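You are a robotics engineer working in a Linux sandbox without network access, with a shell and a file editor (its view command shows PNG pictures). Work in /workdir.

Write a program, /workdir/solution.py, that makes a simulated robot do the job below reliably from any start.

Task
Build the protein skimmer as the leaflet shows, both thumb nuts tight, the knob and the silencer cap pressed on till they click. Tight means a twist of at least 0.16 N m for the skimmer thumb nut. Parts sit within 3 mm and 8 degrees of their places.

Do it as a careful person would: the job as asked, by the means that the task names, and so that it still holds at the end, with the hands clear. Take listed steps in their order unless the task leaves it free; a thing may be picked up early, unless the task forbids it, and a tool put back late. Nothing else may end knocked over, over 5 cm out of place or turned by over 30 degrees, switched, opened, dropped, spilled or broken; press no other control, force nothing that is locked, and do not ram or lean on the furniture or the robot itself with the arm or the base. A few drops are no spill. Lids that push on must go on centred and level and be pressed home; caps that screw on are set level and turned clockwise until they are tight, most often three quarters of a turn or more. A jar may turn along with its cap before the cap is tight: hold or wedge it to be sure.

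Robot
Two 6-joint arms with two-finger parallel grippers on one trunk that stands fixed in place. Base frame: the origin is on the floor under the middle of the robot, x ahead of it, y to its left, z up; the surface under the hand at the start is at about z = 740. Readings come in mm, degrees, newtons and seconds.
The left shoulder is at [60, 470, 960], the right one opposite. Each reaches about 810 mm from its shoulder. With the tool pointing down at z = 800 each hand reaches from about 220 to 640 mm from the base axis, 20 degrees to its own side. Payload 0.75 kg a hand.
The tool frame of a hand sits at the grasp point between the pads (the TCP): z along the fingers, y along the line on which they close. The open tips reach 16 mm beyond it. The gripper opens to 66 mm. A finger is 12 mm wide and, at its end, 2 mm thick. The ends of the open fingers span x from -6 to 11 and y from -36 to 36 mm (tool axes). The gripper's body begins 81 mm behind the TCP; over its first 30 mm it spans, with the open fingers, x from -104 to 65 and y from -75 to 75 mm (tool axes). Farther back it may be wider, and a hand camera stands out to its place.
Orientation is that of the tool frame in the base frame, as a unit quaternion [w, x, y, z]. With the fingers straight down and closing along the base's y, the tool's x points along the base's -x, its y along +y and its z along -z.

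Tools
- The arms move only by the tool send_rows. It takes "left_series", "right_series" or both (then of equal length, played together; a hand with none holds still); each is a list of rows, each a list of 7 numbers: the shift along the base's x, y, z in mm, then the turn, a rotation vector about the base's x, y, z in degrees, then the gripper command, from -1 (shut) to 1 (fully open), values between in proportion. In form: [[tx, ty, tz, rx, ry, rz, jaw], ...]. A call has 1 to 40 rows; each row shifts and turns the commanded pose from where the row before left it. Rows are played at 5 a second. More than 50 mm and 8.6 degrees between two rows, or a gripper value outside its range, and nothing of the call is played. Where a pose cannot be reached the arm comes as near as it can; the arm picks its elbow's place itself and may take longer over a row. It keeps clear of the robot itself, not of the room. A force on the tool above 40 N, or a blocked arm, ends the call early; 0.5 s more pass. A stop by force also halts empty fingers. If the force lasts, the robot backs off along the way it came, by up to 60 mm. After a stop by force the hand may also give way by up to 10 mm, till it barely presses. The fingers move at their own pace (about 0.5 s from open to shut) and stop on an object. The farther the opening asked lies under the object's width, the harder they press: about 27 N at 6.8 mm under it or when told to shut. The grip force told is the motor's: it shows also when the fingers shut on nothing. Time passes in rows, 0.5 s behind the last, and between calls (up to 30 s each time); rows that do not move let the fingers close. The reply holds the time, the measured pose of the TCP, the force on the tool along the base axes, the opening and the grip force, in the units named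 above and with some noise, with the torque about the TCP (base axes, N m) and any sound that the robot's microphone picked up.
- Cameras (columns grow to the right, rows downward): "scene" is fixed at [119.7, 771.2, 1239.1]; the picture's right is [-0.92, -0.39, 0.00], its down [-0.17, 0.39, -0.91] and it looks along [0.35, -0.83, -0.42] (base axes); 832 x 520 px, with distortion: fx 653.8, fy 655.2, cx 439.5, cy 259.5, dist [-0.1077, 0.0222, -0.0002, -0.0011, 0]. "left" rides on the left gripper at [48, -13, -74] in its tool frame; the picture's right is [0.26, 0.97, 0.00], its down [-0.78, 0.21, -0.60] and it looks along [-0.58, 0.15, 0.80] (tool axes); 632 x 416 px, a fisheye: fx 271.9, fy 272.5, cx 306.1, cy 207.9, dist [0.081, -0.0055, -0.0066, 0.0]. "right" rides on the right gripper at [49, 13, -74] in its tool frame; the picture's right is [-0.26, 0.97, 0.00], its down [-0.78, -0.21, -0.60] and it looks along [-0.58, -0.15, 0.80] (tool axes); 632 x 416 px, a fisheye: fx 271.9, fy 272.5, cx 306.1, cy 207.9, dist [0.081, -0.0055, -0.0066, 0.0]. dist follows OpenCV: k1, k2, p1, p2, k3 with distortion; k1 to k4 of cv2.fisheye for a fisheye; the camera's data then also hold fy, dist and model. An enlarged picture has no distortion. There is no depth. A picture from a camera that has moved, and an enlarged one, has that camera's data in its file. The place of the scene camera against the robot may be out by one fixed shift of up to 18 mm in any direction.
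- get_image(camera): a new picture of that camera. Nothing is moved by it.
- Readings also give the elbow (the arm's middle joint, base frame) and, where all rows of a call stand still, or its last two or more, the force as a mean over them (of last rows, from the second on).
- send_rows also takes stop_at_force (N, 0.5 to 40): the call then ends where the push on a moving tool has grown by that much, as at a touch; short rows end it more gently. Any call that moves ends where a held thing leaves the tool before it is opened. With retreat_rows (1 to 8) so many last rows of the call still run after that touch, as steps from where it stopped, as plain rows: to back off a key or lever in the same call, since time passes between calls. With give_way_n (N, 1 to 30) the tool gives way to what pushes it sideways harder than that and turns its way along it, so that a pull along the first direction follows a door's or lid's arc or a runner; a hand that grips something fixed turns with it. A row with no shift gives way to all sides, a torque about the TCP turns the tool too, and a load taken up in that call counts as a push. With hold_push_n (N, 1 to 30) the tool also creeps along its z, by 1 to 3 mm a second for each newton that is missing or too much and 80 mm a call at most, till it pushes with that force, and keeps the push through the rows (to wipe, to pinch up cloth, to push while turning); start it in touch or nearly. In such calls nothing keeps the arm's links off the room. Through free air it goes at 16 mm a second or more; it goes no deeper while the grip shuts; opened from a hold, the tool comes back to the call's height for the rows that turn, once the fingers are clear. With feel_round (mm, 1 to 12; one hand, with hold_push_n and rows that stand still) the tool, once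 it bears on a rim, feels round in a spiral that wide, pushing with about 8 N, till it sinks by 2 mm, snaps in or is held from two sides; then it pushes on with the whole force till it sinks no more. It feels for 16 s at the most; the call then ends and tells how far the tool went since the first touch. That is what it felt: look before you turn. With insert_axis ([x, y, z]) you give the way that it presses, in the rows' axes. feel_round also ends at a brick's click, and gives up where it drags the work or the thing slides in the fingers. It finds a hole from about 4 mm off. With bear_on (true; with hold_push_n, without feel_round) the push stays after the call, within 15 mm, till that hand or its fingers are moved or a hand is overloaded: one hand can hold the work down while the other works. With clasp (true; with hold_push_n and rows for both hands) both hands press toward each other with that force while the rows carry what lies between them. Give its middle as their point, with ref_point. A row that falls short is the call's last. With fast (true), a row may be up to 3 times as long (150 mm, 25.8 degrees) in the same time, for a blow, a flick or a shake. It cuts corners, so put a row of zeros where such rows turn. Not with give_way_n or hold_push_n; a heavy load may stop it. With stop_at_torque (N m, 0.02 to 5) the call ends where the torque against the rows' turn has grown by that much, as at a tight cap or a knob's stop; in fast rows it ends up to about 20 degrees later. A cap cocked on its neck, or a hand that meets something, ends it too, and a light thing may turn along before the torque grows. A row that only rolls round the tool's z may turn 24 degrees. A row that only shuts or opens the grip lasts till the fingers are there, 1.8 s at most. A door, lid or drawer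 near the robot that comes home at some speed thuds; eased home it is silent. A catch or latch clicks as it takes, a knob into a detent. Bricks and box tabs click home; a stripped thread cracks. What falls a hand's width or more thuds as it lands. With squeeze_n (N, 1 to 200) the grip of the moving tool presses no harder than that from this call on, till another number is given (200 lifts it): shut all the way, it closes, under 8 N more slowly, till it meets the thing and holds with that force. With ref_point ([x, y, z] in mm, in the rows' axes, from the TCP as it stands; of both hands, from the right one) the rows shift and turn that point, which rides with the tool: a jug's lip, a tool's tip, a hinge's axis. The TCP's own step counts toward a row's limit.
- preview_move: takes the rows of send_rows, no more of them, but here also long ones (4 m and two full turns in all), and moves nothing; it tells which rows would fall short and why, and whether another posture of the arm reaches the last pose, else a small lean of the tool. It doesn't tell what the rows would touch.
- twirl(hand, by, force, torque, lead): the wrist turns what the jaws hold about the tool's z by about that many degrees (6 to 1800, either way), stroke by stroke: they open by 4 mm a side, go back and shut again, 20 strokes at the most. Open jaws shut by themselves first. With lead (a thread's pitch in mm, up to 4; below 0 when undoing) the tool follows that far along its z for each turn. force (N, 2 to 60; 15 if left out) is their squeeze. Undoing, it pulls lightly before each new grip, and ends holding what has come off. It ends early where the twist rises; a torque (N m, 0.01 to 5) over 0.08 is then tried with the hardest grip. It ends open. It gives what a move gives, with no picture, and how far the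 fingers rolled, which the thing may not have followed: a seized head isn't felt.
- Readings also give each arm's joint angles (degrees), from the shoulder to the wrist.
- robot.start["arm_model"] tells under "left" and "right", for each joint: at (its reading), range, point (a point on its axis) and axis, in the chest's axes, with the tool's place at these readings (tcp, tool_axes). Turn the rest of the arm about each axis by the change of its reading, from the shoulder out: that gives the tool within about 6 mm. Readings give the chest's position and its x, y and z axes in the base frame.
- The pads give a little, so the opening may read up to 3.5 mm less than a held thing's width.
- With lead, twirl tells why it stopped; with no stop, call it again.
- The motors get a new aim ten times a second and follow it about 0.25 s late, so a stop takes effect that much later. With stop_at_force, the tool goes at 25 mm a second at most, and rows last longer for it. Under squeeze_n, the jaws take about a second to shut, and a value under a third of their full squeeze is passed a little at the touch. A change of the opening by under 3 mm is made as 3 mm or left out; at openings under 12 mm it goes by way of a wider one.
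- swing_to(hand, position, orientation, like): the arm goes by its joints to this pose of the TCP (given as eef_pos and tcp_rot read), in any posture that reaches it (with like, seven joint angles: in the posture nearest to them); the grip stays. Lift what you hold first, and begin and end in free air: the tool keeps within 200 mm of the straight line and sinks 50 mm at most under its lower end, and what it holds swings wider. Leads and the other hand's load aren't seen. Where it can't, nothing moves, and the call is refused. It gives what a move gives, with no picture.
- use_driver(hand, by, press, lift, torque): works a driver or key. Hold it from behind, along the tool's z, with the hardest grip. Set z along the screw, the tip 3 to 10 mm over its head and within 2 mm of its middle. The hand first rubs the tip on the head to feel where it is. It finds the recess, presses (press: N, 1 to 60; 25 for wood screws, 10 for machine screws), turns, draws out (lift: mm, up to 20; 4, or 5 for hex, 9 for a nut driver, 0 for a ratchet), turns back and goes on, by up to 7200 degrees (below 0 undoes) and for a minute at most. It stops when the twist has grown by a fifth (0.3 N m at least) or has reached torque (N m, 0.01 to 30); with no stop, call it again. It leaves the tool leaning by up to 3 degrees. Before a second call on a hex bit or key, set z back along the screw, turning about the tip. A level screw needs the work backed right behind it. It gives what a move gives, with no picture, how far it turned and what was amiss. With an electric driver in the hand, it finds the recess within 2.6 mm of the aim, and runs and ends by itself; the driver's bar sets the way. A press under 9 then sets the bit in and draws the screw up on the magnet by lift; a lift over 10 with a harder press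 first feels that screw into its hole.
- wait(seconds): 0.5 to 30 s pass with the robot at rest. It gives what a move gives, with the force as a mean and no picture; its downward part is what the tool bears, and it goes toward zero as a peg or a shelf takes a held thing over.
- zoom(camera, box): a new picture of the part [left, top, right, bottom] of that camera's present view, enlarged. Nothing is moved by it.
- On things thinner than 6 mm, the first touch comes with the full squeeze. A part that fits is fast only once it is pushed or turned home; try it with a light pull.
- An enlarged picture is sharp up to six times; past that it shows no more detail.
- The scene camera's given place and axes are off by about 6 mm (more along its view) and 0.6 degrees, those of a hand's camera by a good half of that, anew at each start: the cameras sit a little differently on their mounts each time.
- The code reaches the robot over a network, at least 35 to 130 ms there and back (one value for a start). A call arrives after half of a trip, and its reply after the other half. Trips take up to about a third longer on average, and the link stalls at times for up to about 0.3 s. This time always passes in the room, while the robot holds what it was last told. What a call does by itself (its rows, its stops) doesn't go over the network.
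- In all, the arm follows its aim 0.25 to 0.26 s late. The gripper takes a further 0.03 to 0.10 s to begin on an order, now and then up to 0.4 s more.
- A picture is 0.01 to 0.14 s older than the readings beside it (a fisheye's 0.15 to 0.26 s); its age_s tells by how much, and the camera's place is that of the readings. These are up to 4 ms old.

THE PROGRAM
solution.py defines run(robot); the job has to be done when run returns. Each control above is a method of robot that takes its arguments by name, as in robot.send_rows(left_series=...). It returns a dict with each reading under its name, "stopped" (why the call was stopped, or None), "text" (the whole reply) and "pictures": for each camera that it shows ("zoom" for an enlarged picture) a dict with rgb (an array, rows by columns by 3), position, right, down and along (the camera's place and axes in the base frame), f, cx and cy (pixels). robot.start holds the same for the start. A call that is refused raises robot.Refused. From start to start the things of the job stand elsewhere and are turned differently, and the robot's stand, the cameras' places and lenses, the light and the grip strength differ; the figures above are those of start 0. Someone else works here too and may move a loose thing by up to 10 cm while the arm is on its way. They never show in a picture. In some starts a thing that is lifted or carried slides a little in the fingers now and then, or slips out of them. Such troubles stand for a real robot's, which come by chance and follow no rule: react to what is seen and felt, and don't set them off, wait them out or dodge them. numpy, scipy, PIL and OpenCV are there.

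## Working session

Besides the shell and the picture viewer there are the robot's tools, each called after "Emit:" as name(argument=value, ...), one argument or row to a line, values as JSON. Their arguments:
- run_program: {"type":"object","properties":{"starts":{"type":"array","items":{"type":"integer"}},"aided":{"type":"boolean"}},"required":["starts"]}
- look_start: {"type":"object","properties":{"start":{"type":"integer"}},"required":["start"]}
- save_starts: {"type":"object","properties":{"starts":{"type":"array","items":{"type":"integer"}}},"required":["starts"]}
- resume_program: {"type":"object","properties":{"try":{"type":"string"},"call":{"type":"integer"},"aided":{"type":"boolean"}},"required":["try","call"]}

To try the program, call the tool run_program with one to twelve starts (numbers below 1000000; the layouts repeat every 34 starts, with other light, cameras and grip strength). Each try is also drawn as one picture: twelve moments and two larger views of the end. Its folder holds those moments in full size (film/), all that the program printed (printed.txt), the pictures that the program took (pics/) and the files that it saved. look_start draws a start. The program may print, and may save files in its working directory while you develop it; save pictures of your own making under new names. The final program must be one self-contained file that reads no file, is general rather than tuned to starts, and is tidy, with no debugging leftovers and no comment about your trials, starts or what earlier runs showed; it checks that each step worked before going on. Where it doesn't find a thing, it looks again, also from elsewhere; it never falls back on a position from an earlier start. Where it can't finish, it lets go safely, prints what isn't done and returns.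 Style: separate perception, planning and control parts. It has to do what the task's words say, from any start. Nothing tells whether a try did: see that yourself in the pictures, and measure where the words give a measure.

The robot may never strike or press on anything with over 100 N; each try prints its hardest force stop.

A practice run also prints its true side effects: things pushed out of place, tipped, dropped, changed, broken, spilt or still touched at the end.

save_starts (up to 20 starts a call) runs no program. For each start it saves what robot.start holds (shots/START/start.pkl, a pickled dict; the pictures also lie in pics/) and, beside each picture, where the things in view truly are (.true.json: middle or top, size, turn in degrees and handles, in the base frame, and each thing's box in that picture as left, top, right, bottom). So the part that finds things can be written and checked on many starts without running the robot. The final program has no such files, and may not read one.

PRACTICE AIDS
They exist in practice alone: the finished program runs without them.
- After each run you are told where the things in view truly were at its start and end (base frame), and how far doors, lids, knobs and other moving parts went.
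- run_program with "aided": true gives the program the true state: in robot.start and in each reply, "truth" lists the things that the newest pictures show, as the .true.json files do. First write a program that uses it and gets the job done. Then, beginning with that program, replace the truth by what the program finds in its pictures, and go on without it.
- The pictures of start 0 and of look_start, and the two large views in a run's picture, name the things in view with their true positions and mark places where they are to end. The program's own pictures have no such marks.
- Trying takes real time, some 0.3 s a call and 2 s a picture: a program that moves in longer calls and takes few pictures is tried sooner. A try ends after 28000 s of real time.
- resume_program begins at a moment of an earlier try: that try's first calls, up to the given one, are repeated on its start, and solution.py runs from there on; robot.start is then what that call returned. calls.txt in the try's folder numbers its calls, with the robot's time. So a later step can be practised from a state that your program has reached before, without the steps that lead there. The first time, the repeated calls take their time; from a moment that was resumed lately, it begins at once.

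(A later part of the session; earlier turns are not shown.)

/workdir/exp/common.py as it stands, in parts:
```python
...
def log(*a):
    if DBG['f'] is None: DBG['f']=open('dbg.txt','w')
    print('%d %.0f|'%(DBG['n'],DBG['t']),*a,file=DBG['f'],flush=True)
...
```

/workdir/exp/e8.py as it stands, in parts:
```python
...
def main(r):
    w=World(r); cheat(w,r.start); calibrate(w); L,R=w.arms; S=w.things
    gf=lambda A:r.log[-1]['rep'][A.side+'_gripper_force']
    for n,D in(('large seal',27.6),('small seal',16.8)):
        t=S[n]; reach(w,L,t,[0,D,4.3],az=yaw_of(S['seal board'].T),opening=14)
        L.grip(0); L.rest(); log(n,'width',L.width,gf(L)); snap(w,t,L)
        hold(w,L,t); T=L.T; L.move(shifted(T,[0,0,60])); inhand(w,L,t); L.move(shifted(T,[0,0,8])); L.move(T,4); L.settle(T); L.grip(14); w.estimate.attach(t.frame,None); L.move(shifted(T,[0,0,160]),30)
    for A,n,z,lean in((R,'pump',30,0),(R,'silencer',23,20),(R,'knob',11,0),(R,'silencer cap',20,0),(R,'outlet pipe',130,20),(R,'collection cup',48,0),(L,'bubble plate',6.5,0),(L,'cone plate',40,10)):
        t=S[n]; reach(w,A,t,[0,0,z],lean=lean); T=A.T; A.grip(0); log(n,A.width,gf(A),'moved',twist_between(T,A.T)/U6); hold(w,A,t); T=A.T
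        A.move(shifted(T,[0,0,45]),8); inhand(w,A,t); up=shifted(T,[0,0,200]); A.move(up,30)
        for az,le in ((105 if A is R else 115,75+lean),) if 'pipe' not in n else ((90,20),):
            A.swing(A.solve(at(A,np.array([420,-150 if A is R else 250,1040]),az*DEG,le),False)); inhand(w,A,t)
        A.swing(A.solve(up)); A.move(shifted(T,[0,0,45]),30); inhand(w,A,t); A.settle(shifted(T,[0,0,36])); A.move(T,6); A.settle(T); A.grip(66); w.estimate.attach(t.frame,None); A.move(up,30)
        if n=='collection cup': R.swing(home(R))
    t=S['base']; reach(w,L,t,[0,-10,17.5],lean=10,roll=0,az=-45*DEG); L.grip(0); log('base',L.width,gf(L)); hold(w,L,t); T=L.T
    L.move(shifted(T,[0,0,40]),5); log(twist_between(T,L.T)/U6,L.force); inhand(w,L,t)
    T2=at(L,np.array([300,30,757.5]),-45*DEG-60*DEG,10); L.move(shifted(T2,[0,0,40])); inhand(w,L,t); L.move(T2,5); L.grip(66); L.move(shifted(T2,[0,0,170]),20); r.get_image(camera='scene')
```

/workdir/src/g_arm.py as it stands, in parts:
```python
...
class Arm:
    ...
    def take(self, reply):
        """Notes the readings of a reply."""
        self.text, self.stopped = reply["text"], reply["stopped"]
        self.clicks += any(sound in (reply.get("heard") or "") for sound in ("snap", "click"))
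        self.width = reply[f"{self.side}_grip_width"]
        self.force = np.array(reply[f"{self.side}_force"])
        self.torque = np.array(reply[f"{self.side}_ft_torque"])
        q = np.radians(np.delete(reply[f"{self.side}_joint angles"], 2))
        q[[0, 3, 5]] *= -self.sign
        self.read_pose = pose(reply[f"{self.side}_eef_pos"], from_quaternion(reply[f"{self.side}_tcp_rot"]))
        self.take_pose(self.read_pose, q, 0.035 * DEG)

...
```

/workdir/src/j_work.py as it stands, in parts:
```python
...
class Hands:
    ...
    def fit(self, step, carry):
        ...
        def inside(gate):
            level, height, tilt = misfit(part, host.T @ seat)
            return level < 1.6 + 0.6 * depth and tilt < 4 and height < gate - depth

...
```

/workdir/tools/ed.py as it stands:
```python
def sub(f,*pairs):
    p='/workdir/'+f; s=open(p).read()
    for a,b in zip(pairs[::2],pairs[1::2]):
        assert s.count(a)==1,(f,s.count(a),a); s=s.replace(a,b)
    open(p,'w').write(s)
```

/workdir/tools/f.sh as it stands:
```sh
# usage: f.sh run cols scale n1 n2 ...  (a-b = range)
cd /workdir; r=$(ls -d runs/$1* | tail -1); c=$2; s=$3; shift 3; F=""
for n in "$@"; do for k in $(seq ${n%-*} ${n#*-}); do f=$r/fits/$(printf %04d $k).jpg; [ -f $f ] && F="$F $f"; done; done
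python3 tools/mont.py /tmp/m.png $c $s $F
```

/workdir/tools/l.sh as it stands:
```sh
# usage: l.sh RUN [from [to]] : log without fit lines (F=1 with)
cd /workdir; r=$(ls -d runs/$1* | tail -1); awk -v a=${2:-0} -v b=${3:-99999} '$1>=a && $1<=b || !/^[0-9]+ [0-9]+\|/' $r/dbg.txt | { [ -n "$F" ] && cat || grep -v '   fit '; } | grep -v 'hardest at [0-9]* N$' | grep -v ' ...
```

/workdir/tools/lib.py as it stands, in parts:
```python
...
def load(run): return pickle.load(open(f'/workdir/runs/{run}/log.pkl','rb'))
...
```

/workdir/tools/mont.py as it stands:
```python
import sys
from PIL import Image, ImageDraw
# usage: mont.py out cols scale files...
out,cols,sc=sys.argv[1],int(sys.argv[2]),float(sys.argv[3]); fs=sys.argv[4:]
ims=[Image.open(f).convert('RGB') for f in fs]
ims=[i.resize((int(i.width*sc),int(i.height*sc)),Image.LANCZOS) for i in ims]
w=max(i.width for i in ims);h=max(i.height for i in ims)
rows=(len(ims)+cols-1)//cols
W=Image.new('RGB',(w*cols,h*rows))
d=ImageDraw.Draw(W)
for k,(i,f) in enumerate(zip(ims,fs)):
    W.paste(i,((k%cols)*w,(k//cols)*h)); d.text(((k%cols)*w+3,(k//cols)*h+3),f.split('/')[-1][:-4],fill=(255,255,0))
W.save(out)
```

```bash
cd /workdir; sed -n 292,316p src/h_plan.py; cat src/e_world.py; cat exp/r.py; cat tools/bundle.py tools/lib.py
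```

```text
            if q is None:
                continue
            bodies = arm.bodies(q, Arm.OPEN)
            if height_over_table(*bodies[0]) < 40 or any(things.gap(*body, 25) < 25 or neighbour.gap(*body, 60) < 60
                                                         for body in bodies):
                continue
            eye = (arm.pose_at(q) @ self.world.eyes[arm].frame.local)[:3, 3]
            targets = point + np.linspace(-radius, radius, 7)[:, None] * unit(np.cross(point - eye, EZ))
            depth = cast_rays([(solids, shifted(T, -eye)) for solids, T in placed], unit(targets - eye))[0]
            cost = 6 * np.mean(depth < distance - radius - 15) + distance / 100 + elevation / 30 + norm(q - arm.angles) / 3
            ranked.append((cost + 0.5 * posture_cost(q) + beyond(eye[0], 200, -70), q))
        return [q for _, q in sorted(ranked, key=lambda entry: entry[0])]


def climb(q, level, step=70):
    """Postures that take the tool straight up to a level over the shoulder, drawing it in where the arm is too short."""
    T, stations = forward(q), []
    rise = level - T[2, 3]
    for up in np.linspace(0, rise, int(rise / step) + 2)[1:] if rise > 5 else ():
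        wrist = T[:3, 3] - T[:3, 2] * HAND + up * EZ
        wrist[2] = min(wrist[2], 480)
        wrist[:2] *= min(1, math.sqrt(599 ** 2 - wrist[2] ** 2) / norm(wrist[:2]))
        higher = inverse(pose(wrist + T[:3, 2] * HAND, T[:3, :3]), limits=False)
        higher[5] = q[5] + wrap(higher[5] - q[5])
        stations.append(np.clip(higher, JOINT_LOW, JOINT_HIGH))


# ======================================================================
# Perception: one estimate of the arms' errors, the cameras and all things
# ======================================================================

def spreads(level=0.0, height=0.0, tilt=0.0, turn=0.0):
    """Standard deviations of a twist, from millimetres and degrees."""
    return np.array([level, level, height, tilt * DEG, tilt * DEG, turn * DEG])


def both_parts(R):
    """A rotation as it acts on twists."""
    return np.kron(np.eye(2), R)


class Frame:
    """A pose in its parent's axes, or in the room's if it has none."""

    def __init__(self, estimate, parent, local, spread):
        self.parent, self.local = parent, local
        self.slot = estimate.add(self, spread)

    @property
    def T(self):
        return pose_of(self.parent) @ self.local

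    def hangs_on(self, other):
        return self.parent is not None and (self.parent is other or self.parent.hangs_on(other))

    def motion(self):
        """The frame's twist in the room for each of its six errors."""
        return both_parts(pose_of(self.parent)[:3, :3])

    def correct(self, change):
        self.local = nudged(self.local, change)


def pose_of(frame):
    return np.eye(4) if frame is None else frame.T


class Joints(Frame):
    """An arm's tool as its joints place it: each joint reads wrong by a fixed angle."""

    def __init__(self, estimate, shoulder):
        super().__init__(estimate, shoulder, np.eye(4), np.radians([0.8, 0.4, 0.4, 2.2, 2.0, 2.6]))
        self.read, self.offsets = np.zeros(6), np.zeros(6)

    @property
    def angles(self):
        return self.read + self.offsets

    def motion(self):
        return super().motion() @ jacobian(self.angles)

    def correct(self, change=0.0):
        self.offsets = self.offsets + change
        self.local = forward(self.angles)


class Estimate:
    """A Kalman filter over frames that hang on one another."""

    def __init__(self):
        self.frames, self.P = [], np.zeros((0, 0))

    def add(self, frame, spread):
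        slot = slice(len(self.P), len(self.P) + 6)
        self.P = np.pad(self.P, (0, 6))
        self.P[slot, slot] = np.diag(spread ** 2)
        self.frames.append(frame)
        return slot

    def sensitivity(self, frame, point):
        H = np.zeros((6, len(self.P)))
        while frame is not None:
            motion = frame.motion()
            motion[:3] += np.cross(motion[3:].T, point - frame.T[:3, 3]).T
            H[:, frame.slot], frame = motion, frame.parent
        return H

    def relative(self, frame, observer):
        """The frame's pose in the observer's axes, and how that depends on all errors."""
        T, back = frame.T, inv(pose_of(observer))
        H = self.sensitivity(frame, T[:3, 3]) - self.sensitivity(observer, T[:3, 3])
        return back @ T, both_parts(back[:3, :3]) @ H

    def expected(self, frame, observer):
        """The frame's pose in the observer's axes, and its covariance."""
        T, H = self.relative(frame, observer)
        return T, H @ self.P @ H.T

    def observe(self, frame, observer, seen, information, pull=0.0):
        """Takes in that the frame lies at a pose in the observer's axes, as surely as the information says."""
        done = np.zeros(len(self.P))
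        for _ in range(3):
            T, H = self.relative(frame, observer)
            gain = self.P @ H.T @ np.linalg.inv(np.eye(6) + information @ H @ self.P @ H.T)
            change = gain @ (pull + information @ (twist_between(T, seen) + H @ done)) - done
            for each in self.frames:
                each.correct(change[each.slot])
            done += change
            if np.abs(change.reshape(-1, 6) / spreads(1, 1, 0.3, 0.3)).max() < 1:
                break
        self.P = self.P - gain @ information @ H @ self.P
        self.P = (self.P + self.P.T) / 2

    def attach(self, frame, parent):
        """From now on the frame moves with another one."""
        frame.local, H = self.relative(frame, parent)
        frame.parent = parent
        self.P[frame.slot] = H @ self.P
        self.P[:, frame.slot] = self.P @ H.T

    def loosen(self, frame, spread, about=None):
        """The frame may have moved: the spread is in the axes and about the origin of a pose, or the frame's own."""
        about = frame.T if about is None else about
        motion = both_parts(about[:3, :3]) * spread
        motion[:3] += np.cross(motion[3:].T, frame.T[:3, 3] - about[:3, 3]).T
        motion = frame.motion().T @ motion
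        self.P[frame.slot, frame.slot] += motion @ motion.T

    def fade(self, frame, kept, spread):
        """Forgets part of what is known of a frame that strays round its parent."""
        frame.local = nudged(np.eye(4), kept * twist_between(np.eye(4), frame.local))
        self.P[frame.slot] *= kept
        self.P[:, frame.slot] *= kept
        self.P[frame.slot, frame.slot] += np.diag(spread ** 2) * (1 - kept ** 2)

    def put(self, frame, parent, local, spread):
        """Forgets where the frame was, and starts anew from a guess."""
        self.fade(frame, 0.0, spread)
        frame.parent, frame.local = parent, local
def main(r):
    w=restore(r,RUN,CALL); J=Job(w)
    try:
        if FIRST<0: J.make_room()
        J.build(LEAFLET[max(FIRST,0):LAST]); log('ALL DONE')
    except Trouble as t: log('GAVE UP',t)
from lib import *
def all_points(pic,solids,T,ref=None):
    eye=inv(T)[:3,3]; out=[]
    for k,s in enumerate(solids):
        if s.outlined:
            r=(ref or solids)[k]; reach=max(norm(eye-np.clip(eye,r.low,r.high)),40.)
            for pts,tg,f0,f1 in s.outline(eye,5*reach/pic.f): out.append(np.c_[pts,np.tile([k*1e3,f0*1e3,f1*1e3],(len(pts),1))])
    return np.vstack(out)
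def bundle(make,P,views,iters=4,sig=1.5,sd=spreads(.7,.7,.3,.3)):
    "each view keeps its own pose"
    P=dict(P); P0=dict(P); free=list(P); n=len(free)
    for it in range(iters):
        H=np.eye(n)/sig**2; g=np.array([P0[k]-P[k] for k in free])/sig**2; Q=[]
        for v in views:
            pic=v['pic']; S=make(**P); G=v.setdefault('T0',v['T'])
            f=Fit(pic,S,G,np.diag(sd**2),v['others']); f.T=v['T']
            for sc in (2.,1.,1.): o=f.outline(f.T,sc,900); f.T,q=f.refine(f.T,sc,o) if len(o)>8 else (f.T,0)
            v['T']=f.T; v['S']=S; Q.append(q)
            if q<.15: continue
            o,T,res,w=f.matches; J=o.jacobian(pic,T); res=res+J@twist_between(G,T); key=np.c_[o.points,o.solid*1e3,o.faces*1e3]; K=[]
            for k in free:
                A=all_points(pic,make(**{**P,k:P[k]+1e-4}),T,S); d,i=cKDTree(A).query(key)
                K.append(np.where(d<2e-3,(((A[i,:3]-o.points)@T[:3,:3].T)*J[:,:3]).sum(1)/1e-4,0))
            K=np.array(K).T; w=w/(.35**2+(.08*np.linalg.norm(J[:,:3],axis=1))**2)/5
            Hp=np.linalg.inv(J.T@(w[:,None]*J)+np.diag(sd**-2.)); B=K.T@(w[:,None]*J)
            H+=K.T@(w[:,None]*K)-B@Hp@B.T; g+=K.T@(w*res)-B@Hp@(J.T@(w*res))
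        d=np.linalg.solve(H,g); e=np.sqrt(np.diag(np.linalg.inv(H)))
        for k,x in zip(free,d): P[k]+=x
    print('q %.2f (was %.2f)'%(np.mean(Q),np.mean([v['q'] for v in views])),' '.join('%s=%.2f%s'%(k,P[k],'(%.1f)'%s if s>.2 else '') for k,s in zip(free,e)),'last',np.abs(d).max().round(2))
    return P
def show(v): return draw(v['pic'],v['S'],v['T'],[o[:2] for o in v['others']])
import sys,glob,os
sys.path.insert(0,'/workdir/tools')
for _f in sorted(glob.glob('/workdir/src/*.py'))+['/workdir/exp/common.py']:
    exec(compile(open(_f).read(),_f,'exec'))
from plot import panel,grid
def load(run): return pickle.load(open(f'/workdir/runs/{run}/log.pkl','rb'))
def rgb(d): return dict(d,rgb=cv2.imdecode(d['rgb'],1)) if d['rgb'].ndim<3 else d
def sheet(ims,cols,size=None,out='/tmp/m.png'):
    w=size or max(i.shape[1] for i in ims)
    ims=[cv2.resize(i,(w,int(i.shape[0]*w/i.shape[1])),interpolation=cv2.INTER_AREA) for i in ims]
    h=max(i.shape[0] for i in ims)
    grid([np.pad(i,((0,h-i.shape[0]),(0,0),(0,0))) for i in ims],cols,out)

class Replay:
    Refused=RuntimeError
    def __init__(s,run): s.L=load(run); s.start=s.L[0]['rep']; s.k=0
    def __getattr__(s,name):
        def f(**kw):
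            s.k+=1; e=s.L[s.k]; assert e['call']==name,(s.k,name,e['call']); return dict(e['rep'],pictures={c:rgb(p) for c,p in e['rep']['pictures'].items()})
        return f
def views(run,name,lo=0,hi=1e9):
    L={e['n']:e for e in load(run)}; V=[]
    for v in pickle.load(open(f'/workdir/runs/{run}/fits.pkl','rb')):
        if v['name']==name and lo<=v['n']<=hi:
            v['pic']=Picture(rgb(L[v['n']]['rep']['pictures']['zoom']),v['table']); v['others']=[(SHAPES[s] if isinstance(s,str) else [Block(m,c) for m,c in s],T,True) for s,T in v['others']]; V.append(v)
    return V
```

```bash
cd /workdir; python3 tools/sum.py 028_; sh tools/l.sh 028_start1 270 430 | cut -c1-150 | head -90
```

```text
== 028_start1

85 surveyed: r0/0.0 r-10/0.5 l35/3.5
152 0 large seal: l0/2.0 F1(1.2 +9.4 t0) P(1.0 +0.3 t0 to1.4)
205 1 pump: l0/0.8 F1(1.1 +0.6 t1)
238 2 bubble plate: l0/0.1 F1(0.4 +0.9 t2)
270 3 body tube: l0/0.0 <370 in fit: body tube does not go in> <370 body tube does not go in> F17(1.0 -0.0 t0)
425 4 cone plate: l20/0.6 F1(0.2 +0.4 t0)
462 5 first nut: r0/1.3 F1(0.6 +6.1 t0) twists [0.39 0.44] 23.4
589 6 second nut: l0/0.1 F1(1.0 +5.6 t0) twists [0.3 0.49] 23.1
720 7 air pipe: r0/0.0 F3(0.3 +9.2 t0) P(0.1 +3.7 t0 to0.4) P(0.4 +1.9 t0 to0.3) P(0.1 +2.8 t1 to0.3) P(0.2 +1.7 t1 to0.5)
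880 8 outlet pipe: r20/0.5 F2(4.6 +1.3 t1) P(0.2 -0.2 t1 to0.3)
967 9 silencer: r10/0.2 F1(0.7 -1.1 t0) P(0.6 -1.1 t1 to-0.4)
1020 10 knob: r20/0.7 F1(0.8 +2.2 t0) *snap P(0.3 +1.1 t1 to0.9)
1079 11 foam: r0/0.6 F1(0.7 +0.2 t0)
1111 12 silencer cap: r0/0.3 F2(0.3 +1.6 t0) *snap P(0.1 +0.3 t0 to0.3)
1168 13 neck tube: r10/0.1 F1(0.6 +1.1 t0)
1200 14 small seal: l0/3.5 F1(0.5 +44.8 t6) P(0.2 -0.2 t1 to-0.3)
1256 15 collection cup: r10/0.3 F1(0.9 +0.2 t0)
1291 16 cup lid: r10/0.3 F1(0.4 -0.4 t0) P(0.3 -0.5 t0 to-0.5)
1346 end: <1346 ALL DONE>
== 028_start2
 <43 GAVE UP left camera does not make out base>
== 028_start4

85 surveyed: l0/0.0 <97 stopped in row 1 (left hand): held thing left tool> l0/0.0 <114 stopped in row 1 (left hand): held thing left tool> l0/0.0 <133 foam is not where it was> l0/0.0 <152 foam is not where it was> l0/0.0 <171 foam is not where it was> l0/0.0 <202 foam is not seen in fingers> <210 foam is not seen in fingers> <218 foam is not seen in fingers> <226 foam is not seen in fingers> <234 foam is not seen in fingers> <242 foam is not seen in fingers> <250 foam is not seen in fingers> <250 GAVE UP foam could not be put in its place>
== 028_start6

85 surveyed: l0/0.0 r28/2.0
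123 0 large seal: l0/2.0 F1(0.6 +9.2 t0) P(0.2 +0.1 t0 to-1.0)
177 1 pump: l0/0.5 F1(0.4 +0.2 t0)
210 2 bubble plate: l10/0.4 F1(0.2 +0.7 t1)
245 3 body tube: l0/0.0 F2(0.5 +0.1 t0)
293 4 cone plate: l0/0.1 F1(1.0 +0.4 t1)
331 5 first nut: l0/0.1 F1(0.2 +5.9 t0) twists [0.14 0.33 0.41] 23.2
464 6 second nut: l35/3.4 <467 second nut is not where it was> r-35/4.8 r0/0.1 F1(0.2 +6.1 t0) twists [0.27 0.45] 23.2
647 7 air pipe: r28/1.3 F3(0.4 +1.2 t0) P(0.4 +2.2 t0 to-0.0) P(0.4 +2.0 t0 to-0.1) P(0.4 +2.0 t0 to-0.7)
785 8 outlet pipe: r20/0.5 F2(1.3 +0.3 t0) P(0.3 +0.4 t0 to-1.3)
874 9 silencer: r20/1.0 F3(0.4 -1.8 t1) P(0.3 -1.5 t10 to-4.6) P(0.7 -2.5 t1 to-6.5) P(0.5 -2.5 t1 to-2.7)
979 10 knob: r0/0.1 F1(0.4 +0.9 t0) *snap P(0.2 -0.4 t0 to-1.5)
1033 11 foam: r20/2.1 <1045 stopped in row 1 (right hand): held thing left tool> r20/2.1 <1066 stopped in row 1 (right hand): held thing left tool> r20/2.0 F1(1.0 +0.3 t0)
1105 12 silencer cap: r20/1.2 F5(0.6 +1.4 t1) *snap P(0.2 +0.3 t0 to-0.7)
1187 13 neck tube: r10/0.1 F1(0.6 +0.3 t0)
1218 14 small seal: l0/3.2 F1(1.3 +48.3 t1) P(1.1 +47.2 t4 to46.8) P(0.7 +37.1 t16 to37.0) P(0.6 -0.3 t0 to-0.9)
1338 15 collection cup: r20/0.5 F2(0.6 +0.5 t1)
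1379 16 cup lid: r10/0.4 F2(0.2 -0.5 t0) P(0.3 -0.5 t0 to-1.4)
1442 end: <1442 ALL DONE>
== 028_start7

85 surveyed: l0/0.0 r0/0.0 l28/1.5 <138 stopped in row 5 (left hand): held thing left tool> <157 skimmer is not found> <176 skimmer is not found> <195 skimmer is not found> <214 skimmer is not found> <233 skimmer is not found> <252 skimmer is not found> <271 skimmer is not found> <290 skimmer is not found> <309 skimmer is not found> <431 not found: base> <450 skimmer is not found> <450 GAVE UP base could not be put in its place>
== 028_start8

85 surveyed: r20/0.6 r0/0.0 r0/0.0 l35/2.4
165 0 large seal: l0/2.0 F1(1.1 +9.5 t0) P(0.7 +0.2 t0 to-0.9)
219 1 pump: l0/0.4 F1(0.2 +0.3 t0)
256 2 bubble plate: l0/0.1 F1(0.3 +0.5 t1)
286 3 body tube: r0/0.0 F2(0.5 +0.1 t0)
333 4 cone plate: l0/0.1 F1(0.3 +0.3 t0)
370 5 first nut: r35/2.9 r0/0.1 F1(0.3 +6.1 t0) twists [0.36 0.48] 23.3
521 6 second nut: l35/2.2 l0/0.1 F1(0.1 +6.0 t0) twists [0.44 0.37] 23.8
679 7 air pipe: r10/0.2 F5(0.4 +1.8 t0) P(0.4 +0.4 t0 to-0.3)
794 8 outlet pipe: r20/0.5 F5(1.8 +5.7 t0) P(0.3 -0.8 t0 to-0.6)
897 9 silencer: r0/0.0 F1(0.9 -0.4 t1) P(0.7 -0.8 t1 to-0.4)
955 10 knob: r10/0.5 *snap F1(0.3 +1.4 t0)
988 11 foam: r0/0.6 <996 stopped in row 1 (right hand): held thing left tool> r0/0.6 F1(0.7 +0.2 t0)
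1037 12 silencer cap: r28/1.5 F2(0.4 +1.4 t0) *snap P(0.1 +0.1 t0 to-0.3)
1095 13 neck tube: r10/0.1 F1(0.6 +0.5 t0)
1133 14 small seal: l0/3.2 F1(0.5 +48.2 t0) P(0.3 -0.7 t0 to-0.6)
1188 15 collection cup: r10/0.5 F1(1.0 +0.5 t0)
1224 16 cup lid: r10/0.3 F1(0.4 -0.3 t0) P(0.4 -0.4 t0 to-0.4)
1277 end: <1277 ALL DONE>
== 028_start9

85 surveyed: r0/0.0 r28/1.6
122 0 large seal: l10/2.7 F1(1.4 +8.9 t1) <152 left arm finds no free way back> P(1.0 +4.1 t12 to-0.6) P(1.1 +4.2 t12 to-0.6) P(1.1 +4.5 t12 to-0.6) P(1.1 +4.4 t12 to-0.5) P(1.1 +4.6 t9 to-0.4) P(1.3 +4.5 t12 to-0.7) P(1.4 +4.5 t12 to-0.3) P(1.3 +4.5 t9 to-0.7) P(1.4 +4.5 t12 to-0.7) P(1.4 +4.6 t12 to-0.5) <386 GAVE UP large seal could not be put in its place>
== 028_start10

85 surveyed: l20/0.9 <88 pump is not where it was> l10/0.1 l0/0.0 r28/1.5
164 0 large seal: l0/2.0 F1(0.8 +9.7 t0) P(0.6 +0.4 t0 to-0.5)
220 1 pump: l0/0.4 F1(0.2 +0.4 t1)
251 2 bubble plate: l0/0.1 F1(0.5 +1.0 t2)
285 3 body tube: l10/0.1 F2(0.6 +0.1 t0)
335 4 cone plate: l10/0.1 F1(0.8 +0.5 t0)
368 5 first nut: r46/4.5 r0/1.7 F1(1.2 +6.5 t0) twists [0.35 0.21] 23.8
522 6 second nut: r0/0.1 F2(0.5 +5.6 t0) twists [0.37 0.2 ] 23.8
667 7 air pipe: r20/1.0 F10(0.3 +1.2 t0) P(1.7 +2.5 t1 to-0.4) P(2.4 +1.8 t1 to-0.5) P(0.5 +2.2 t0 to-0.6) P(0.4 +2.2 t0 to-0.5)
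885 8 outlet pipe: r10/0.1 F5(1.0 +7.2 t0) P(0.3 +0.6 t1 to1.1)
980 9 silencer: r20/0.6 F1(2.3 -1.5 t0) P(0.7 -1.6 t1 to-1.3)
1031 10 knob: r0/0.1 *snap F1(0.2 -0.0 t0)
1063 11 foam: r10/1.9 F1(0.9 +0.3 t0)
1093 12 silencer cap: l0/0.3 F2(0.5 +1.4 t1) *snap P(0.2 +0.2 t1 to1.7)
1154 13 neck tube: r10/0.2 F1(0.5 +0.9 t0)
1186 14 small seal: l10/4.0 <1195 small seal is not between fingers> l0/4.2 F1(1.2 +48.5 t0) P(0.9 +0.3 t2 to0.6)
1259 15 collection cup: r28/1.1 F1(0.8 +0.8 t1)
1296 16 cup lid: r10/0.4 F1(0.2 +1.5 t0) P(0.1 -0.4 t0 to2.6)
1354 end: <1354 ALL DONE>
270 350| aligned [0. 0.] [ 0.15 0.65 20.63]
271 351| landed [ 0.06 0.18 13.34] [-2.6 6. 2. ]
274 352| measured [ 0.12 -1.35 13. ] tilt 0.2 F [-2.4 5.2 1.1]
275 354| sink 0.0 [-0.15 -0.59 7.74] [ 4.6 -10.8 -1.7]
276 355| sink 0.0 [ 0.43 -0.33 1.29] [-1.3 2.2 6.5]
277 356| sink 0.0 [ 0.3 -0.58 1.23] [ 3.3 -7. 4.6]
278 358| sink 5.0 [ 0.2 -0.34 1.25] [ 3.1 -4.3 4.8]
279 359| sink 10.0 [0.09 0.28 0.51] [-2.3 5. 11.7]
285 363| FITTED bubble plate [-0.49 -0.05 1.01] tilt 1.7 True
285 363| CHECKPOINT 3 body tube
285 363| pick body tube left lean 10 cost 0.1
293 373| at [-0.46 -0.46 0.47 -0.1 0.13 0.01]
294 375| width 56.8
303 388| measured [-2.23 -1.31 59.46] tilt 0.3 F [-0.8 -0.8 1.8]
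306 392| aligned [0. 0.] [-0.23 0.24 49.83]
307 393| landed [ 1.16 0.06 45.95] [-0.2 -1.6 2.5]
308 394| pushed 1 [-0.7 -0.45 42.36] [ 4.1 -7.8 1.3]
312 395| measured [-1. -1.21 42.05] tilt 0.4 F [ 1.4 -2.7 0.3]
313 398| sink 0.0 [ 0.41 -0.5 17.69] [ 5.9 -11.1 -1. ]
314 399| sink 0.0 [-0.35 0.27 5.86] [ 0.8 -2.2 2.4]
315 400| sink 0.0 [-0.11 -0.21 -0.44] [ 0. -1.2 3.4]
319 401| measured [-0.19 -0.89 18.79] tilt 0.2 F [ 0. -1. 1.9]
320 404| aligned [0. 0.] [-0.03 -0.18 8.36]
321 405| landed [-0.11 0.05 3.68] [ 0.1 -1.1 2. ]
325 406| measured [-0.21 -0.72 3.03] tilt 0.0 F [-0.6 -0.5 1.8]
326 408| sink 0.0 [0.82 0.31 0.26] [-0.1 -0.2 5.9]
327 410| sink 0.0 [ 0.84 -0.02 0.35] [ 0.3 -0.3 3.9]
328 411| sink 5.0 [0.86 0.35 0.26] [ 2.9 -2.3 6. ]
335 416| FITTED body tube [0.26 0.5 0.12] tilt 0.1 True
335 416| CHECKPOINT 4 cone plate
335 416| pick cone plate left lean 10 cost 0.1
340 424| at [ 0.32 -0.12 0.11 -0.19 -0.02 0.16]
341 425| width 34.4
350 435| measured [ 1.64 -2.75 28.37] tilt 0.4 F [ 6.5 -13.6 -0.2]
352 438| aligned [0. 0.] [ 0.57 -0.13 18.79]
353 439| landed [-0.97 0.56 13.3 ] [ 8.6 -16.6 0.3]
357 440| measured [-0.64 0.12 13.5 ] tilt 0.3 F [ 7.3 -15.3 -1.7]
358 443| sink 0.0 [ 0.15 -0.11 4.69] [ 1. -1.1 2.9]
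359 444| sink 0.0 [0.47 0.41 0.56] [ 3. -6.2 5.2]
360 445| sink 0.0 [0.47 0.26 0.65] [0.5 1.9 3.4]
361 446| sink 5.0 [0.38 0.28 0.65] [-3. 6.7 4.4]
368 451| FITTED cone plate [-0.73 0.22 0.46] tilt 0.5 True
368 451| CHECKPOINT 5 first nut
368 451| pick first nut right lean 46 cost 4.5
373 461| at [-0.1 -0.18 -0.75 0.15 0.43 -0.15]
374 462| width 23.0
386 478| pick first nut right lean 0 cost 1.7
392 489| at [-0.28 0.3 0.5 0.16 -0.04 -0.15]
393 490| width 23.8
403 506| measured [-2.1 0.16 19.78] tilt 0.2 F [-0.5 0.6 2. ]
405 509| aligned [0. 0.] [-0.02 0.59 12.16]
406 511| landed [0.01 0.68 7.37] [ 7.2 16.1 7.5]
410 512| measured [0.63 1. 5.55] tilt 0.1 F [ 7. 14.6 5.9]
417 518| FITTED first nut [0.49 1.05 6.51] tilt 0.3 False
417 518| screw first nut left
426 540| at [ 0.41 -0.19 0.23 0.03 0.07 -0.06]
427 541| width 23.6
```

```bash
cd /workdir; cat tools/l.sh; awk -F'[ |]' '$1>=270 && $1<=425' runs/028_start1/dbg.txt | grep -v '   fit' | tr -s ' ' | cut -c1-110 | grep -v aligned | head -90
```

```text
# usage: l.sh RUN [from [to]] : log without fit lines (F=1 with)
cd /workdir; r=$(ls -d runs/$1* | tail -1); awk -v a=${2:-0} -v b=${3:-99999} '$1>=a && $1<=b || !/^[0-9]+ [0-9]+\|/' $r/dbg.txt | { [ -n "$F" ] && cat || grep -v '   fit '; } | grep -v 'hardest at [0-9]* N$' | grep -v '^ *[~^]*$' | tr -s ' ' | cut -c1-${W:-150}
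270 350| FITTED bubble plate [-0.05 -0.39 0.9 ] tilt 1.5 True
270 350| CHECKPOINT 3 body tube
270 350| pick body tube left lean 0 cost 0.0
275 358| at [-0.1 -0.01 -0.19 -0.02 0.17 -0.11]
276 360| width 56.0
286 376| measured [-3.36 -0.21 61.61] tilt 0.2 F [ 2.4 -5.7 -1.6]
289 380| landed [-0.27 0.26 46.18] [ 5.1 -9. 1. ]
290 382| pushed 1 [-1.39 1. 42.6 ] [ 1.4 -1.9 2.9]
294 383| measured [-3.03 1.83 40.71] tilt 0.8 F [0. 0.1 1.9]
297 387| landed [-0.51 0.29 44.75] [ 0.9 -2.3 2.5]
301 388| measured [-2.57 1.48 44.21] tilt 0.1 F [ 0.6 -1.9 3.4]
304 393| landed [-1.3 0.99 44.54] [ 5.6 -11. 1.2]
308 394| measured [-2.7 2.34 45.03] tilt 0.2 F [ 5.3 -10.1 -0.1]
311 398| landed [-1.43 0.77 44. ] [ 1.5 -2.3 3. ]
315 399| measured [-3.21 2.35 43.36] tilt 0.4 F [-3. 2.1 1.3]
317 403| landed [-1.38 1.35 45.09] [ 1.9 -2.4 2.3]
320 406| landed [-1.54 2.4 45.02] [ 1.2 -1.7 3.1]
324 407| measured [-2.84 3.26 44.9 ] tilt 0.2 F [ 0.2 -2.8 3.5]
327 412| landed [-2.2 2.07 44.11] [ 8.2 -14. -0.1]
331 413| measured [-3.34 2.91 44.22] tilt 0.2 F [ 7.8 -13.7 -0.8]
334 417| landed [-2.45 1.56 44.19] [ 0.7 -1.7 3.9]
338 418| measured [-3.44 2.67 43.85] tilt 0.2 F [ 0.1 -1.8 2.2]
340 422| landed [-2.05 2.28 45.17] [ 0.6 -2.6 3.2]
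342 424| landed [-1.24 2.89 46.54] [ 7.9 -13.2 0.8]
346 425| measured [-2.57 3.74 46.84] tilt 0.2 F [ 7.1 -12. 0.3]
348 429| landed [-2.4 2.29 42.98] [ 1.6 -2.9 1.3]
352 430| measured [-3.85 3.13 42.81] tilt 0.2 F [ 1.7 -2.8 1. ]
355 435| landed [-1.94 2.41 47.04] [-2.4 3.4 4.7]
359 436| measured [-2.89 3.64 47.41] tilt 0.0 F [-1.6 4. 6.1]
361 439| landed [-1.74 3.54 47.42] [ 5.3 -11.4 3.5]
366 444| landed [-0.08 2.15 46.89] [ 2.7 -4.7 3.3]
370 445| measured [ 1.9 2.24 47.57] tilt 2.7 F [ 2.6 -4.3 3.4]
370 445| in fit: the body tube does not go in
370 445| TROUBLE the body tube does not go in
386 472| measured [-1.97 -0.17 61.31] tilt 0.2 F [ 1.6 -3.1 -2. ]
389 476| landed [-0.49 0.31 44.7 ] [ 6.8 -11. -0.6]
393 478| measured [-1.76 1.83 45.04] tilt 0.6 F [ 6.7 -10.7 -1.1]
396 482| landed [-0.75 0.59 44.75] [ 0.9 -1.7 3. ]
400 483| measured [-2.28 1.8 44.38] tilt 0.2 F [ 1.4 -1.8 2.8]
401 486| sink 0.0 [-0.14 0.17 17.26] [ 1. -0.7 2.7]
402 487| sink 0.0 [ 0.35 -0.49 6.34] [ 0.8 -2.6 3.2]
403 488| sink 0.0 [0.95 0.26 1.16] [ 1.4 -2.2 2. ]
407 490| measured [-1.83 2.09 19.54] tilt 0.1 F [ 2.2 -3. 3.1]
410 494| landed [-0.18 -0.49 4.3 ] [-1.4 1. 2.7]
411 495| pushed 1 [ 0. -0.45 2.97] [-0.3 -0.5 2.4]
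415 496| measured [-1.08 0.56 2.14] tilt 0.1 F [-0.8 0. 1.7]
416 499| sink 0.0 [-0.28 -0.3 0.17] [-4.5 9. 3.9]
417 500| sink 0.0 [-0.37 0.1 0.28] [ 7. -11. -2.6]
418 501| sink 5.0 [-0.08 -0.12 0.19] [-2.3 3.9 8.7]
425 506| FITTED body tube [-0.61 0.76 -0.02] tilt 0.1 True
425 506| CHECKPOINT 4 cone plate
425 506| pick cone plate left lean 20 cost 0.6
```

```bash
cd /workdir; sed -i 's/r=$(ls -d runs\/$1\* | tail -1)/r=$(ls -d runs\/$1* | head -1)/' tools/l.sh; grep -n 'ls -d' tools/f.sh; F=1 sh tools/l.sh 028_start1 277 316 | cut -c1-110; sed -i 's/tail -1/head -1/' tools/f.sh; sh tools/f.sh 028_start1 3 0.8 292-294 299-301
```

```text
2:cd /workdir; r=$(ls -d runs/$1* | tail -1); c=$2; s=$3; shift 3; F=""
279 362| fit left body tube q0.49 n450 [ 0.7 -0.5 -0.5 -0.3 -0.2 -0. ]
284 376| fit right base q0.47 n450 [-0.1 -1.8 -0. -0.1 -0. 0.5]
285 376| fit right body tube q0.54 n450 [ 1.1 1.4 1.2 -0.6 -0.6 -0. ]
286 376| fit left base q0.48 n450 [ 0.4 -0.1 -0. 0. 0.1 0.1]
286 376| fit left body tube q0.66 n450 [-0.9 -0.3 -1.1 0.7 0.4 0.6]
286 376| measured [-3.36 -0.21 61.61] tilt 0.2 F [ 2.4 -5.7 -1.6]
288 379| aligned [0. 0.] [-0.28 -0.24 50.06]
289 380| landed [-0.27 0.26 46.18] [ 5.1 -9. 1. ]
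290 382| pushed 1 [-1.39 1. 42.6 ] [ 1.4 -1.9 2.9]
292 383| fit right base q0.45 n450 [-0.5 -0.7 -0.1 0. 0. 0. ]
293 383| fit right body tube q0.61 n450 [ 0.2 1.4 -1.5 0.8 0.1 0.8]
294 383| fit left base q0.48 n450 [ 0.8 0.8 0.2 -0. 0. 0. ]
294 383| fit left body tube q0.60 n450 [-0.4 -1.9 0.2 -0.6 0.1 -0.9]
294 383| measured [-3.03 1.83 40.71] tilt 0.8 F [0. 0.1 1.9]
296 386| aligned [ 0.64 -0.38] [ 0.18 0.33 50.55]
297 387| landed [-0.51 0.29 44.75] [ 0.9 -2.3 2.5]
299 388| fit right base q0.45 n450 [-0.3 -0.2 0.3 0. 0. 0.1]
300 388| fit right body tube q0.60 n450 [ 0.1 1.7 0.2 0.5 -0. -0.2]
301 388| fit left base q0.47 n450 [ 0.5 -0. 0.3 -0. 0. -0.1]
301 388| fit left body tube q0.62 n450 [-0.4 -1.7 -0.2 -0.6 0.1 -0.4]
301 388| measured [-2.57 1.48 44.21] tilt 0.1 F [ 0.6 -1.9 3.4]
303 392| aligned [ 0.97 -0.81] [-1.84 0.75 48.59]
304 393| landed [-1.3 0.99 44.54] [ 5.6 -11. 1.2]
306 394| fit right base q0.45 n450 [-0.5 -0.4 0.2 -0. 0. 0.1]
307 394| fit right body tube q0.58 n450 [ 0.2 1.6 -0.2 0.4 -0.1 0.3]
308 394| fit left base q0.47 n450 [ 0.9 0.2 0.3 0. 0. -0. ]
308 394| fit left body tube q0.62 n450 [-0.6 -1.8 -0.2 -0.6 0.2 -0.6]
308 394| measured [-2.7 2.34 45.03] tilt 0.2 F [ 5.3 -10.1 -0.1]
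310 397| aligned [ 1.36 -1.18] [-1.16 0.99 48.85]
311 398| landed [-1.43 0.77 44. ] [ 1.5 -2.3 3. ]
313 399| fit right base q0.44 n450 [-0.4 -0.5 0.1 -0. -0. 0. ]
314 399| fit right body tube q0.60 n450 [ 0.3 2.1 -0.8 0.4 -0.1 0.2]
315 399| fit left base q0.47 n450 [ 0.6 0. 0.4 0. 0. -0. ]
315 399| fit left body tube q0.61 n450 [-0.5 -1.7 0.1 -0.5 0.2 -0.5]
315 399| measured [-3.21 2.35 43.36] tilt 0.4 F [-3. 2.1 1.3]
316 401| aligned [ 1.89 -1.25] [-1.81 1.09 50.71]
```

View /tmp/m.png

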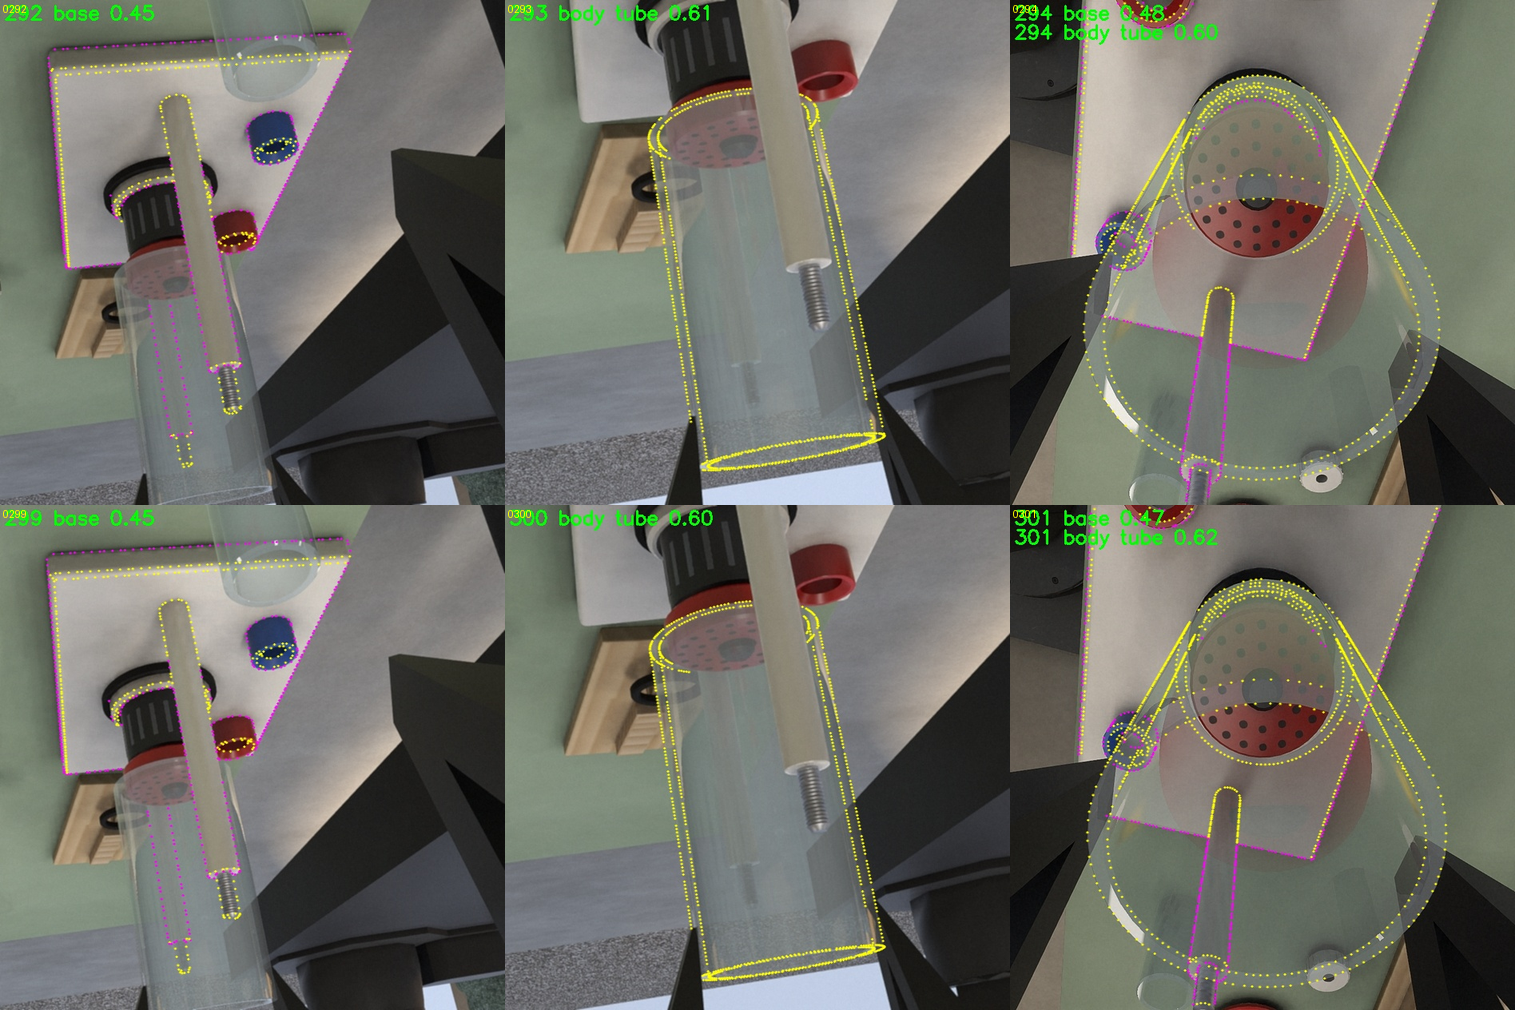

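```bash
cd /workdir
python3 - <<'E'
import sys; sys.path.insert(0,'tools')
from ed import sub
sub('src/j_work.py','level < 1.6 + 0.6 * depth and','level < 1.2 + 1.7 * depth and')
import pickle
for run,ns in (('028_start6',[(1043,1050),(1064,1070),(1084,1090)]),('028_start4',[(95,101),(112,118)])):
    L=pickle.load(open(f'runs/{run}/log.pkl','rb'))
    for a,b in ns:
        for e in L[a:b]:
            if e['call']=='zoom': continue
            s='right' if '6' in run[-1] else 'left'; r=e['rep']; rows=e['kw'].get(s+'_series')
            print(run[-1],e['n'],e['call'],r['time'],rows and (len(rows),round((rows[-1][6]+1)*33,1)),r[s+'_grip_width'],r[s+'_gripper_force'],r[s+'_eef_pos'][2],r['stopped'])
        print()
E
```

```text
6 1043 send_rows 1500.0 (1, 34.4) 35.0 0.0 782.8 None
6 1044 send_rows 1501.9 (1, 15.4) 13.3 26.4 782.7 stopped in row 1 (right hand): the held thing left the tool; the commanded pose is now the measured one
6 1045 swing_to 1502.8 None 13.3 27.3 782.7 None
6 1046 send_rows 1503.8 None 13.3 26.7 782.8 None
6 1047 send_rows 1504.8 None 13.3 26.4 782.9 None
6 1048 send_rows 1505.8 (2, 15.4) 13.3 26.5 782.9 None
6 1049 send_rows 1507.4 (5, 15.4) 13.3 26.8 818.3 None

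6 1064 send_rows 1527.7 (1, 34.4) 34.6 0.1 782.1 None
6 1065 send_rows 1529.7 (1, 15.4) 13.3 26.0 781.8 stopped in row 1 (right hand): the held thing left the tool; the commanded pose is now the measured one
6 1066 swing_to 1530.5 None 13.3 25.8 781.8 None
6 1067 send_rows 1531.5 None 13.3 25.6 781.8 None
6 1068 send_rows 1532.5 None 13.3 25.8 781.8 None
6 1069 send_rows 1533.6 (2, 15.4) 13.3 25.9 781.9 None

6 1084 wait 1554.0 None 16.7 6.1 808.9 None
6 1086 send_rows 1556.9 None 16.7 6.3 810.4 None
6 1087 send_rows 1561.1 (17, 15.4) 16.7 5.8 984.2 None
6 1088 send_rows 1563.8 None 16.7 6.1 983.5 None
6 1089 send_rows 1565.0 (3, 15.4) 16.7 6.9 977.7 None

4 95 send_rows 138.3 (1, 34.4) 34.0 0.0 780.8 None
4 96 send_rows 139.9 (1, 15.4) 16.3 7.0 781.9 stopped in row 1 (left hand): the held thing left the tool; the commanded pose is now the measured one
4 97 swing_to 140.7 None 16.6 7.5 782.0 None
4 98 send_rows 141.6 (2, 15.4) 16.6 7.3 782.1 None
4 99 send_rows 143.2 (5, 15.4) 16.6 7.4 816.7 None
4 100 send_rows 144.2 None 16.6 7.3 818.2 None

4 112 send_rows 157.8 (2, 34.4) 35.0 0.1 780.5 None
4 113 send_rows 159.7 (1, 15.4) 13.3 25.1 780.1 stopped in row 1 (left hand): the held thing left the tool; the commanded pose is now the measured one
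4 114 swing_to 160.5 None 13.3 24.7 780.1 None
4 115 send_rows 161.5 (2, 15.4) 13.3 24.7 780.2 None
4 116 send_rows 163.2 (5, 15.4) 13.3 24.8 817.3 None
4 117 send_rows 164.2 None 13.3 24.8 817.7 None
```

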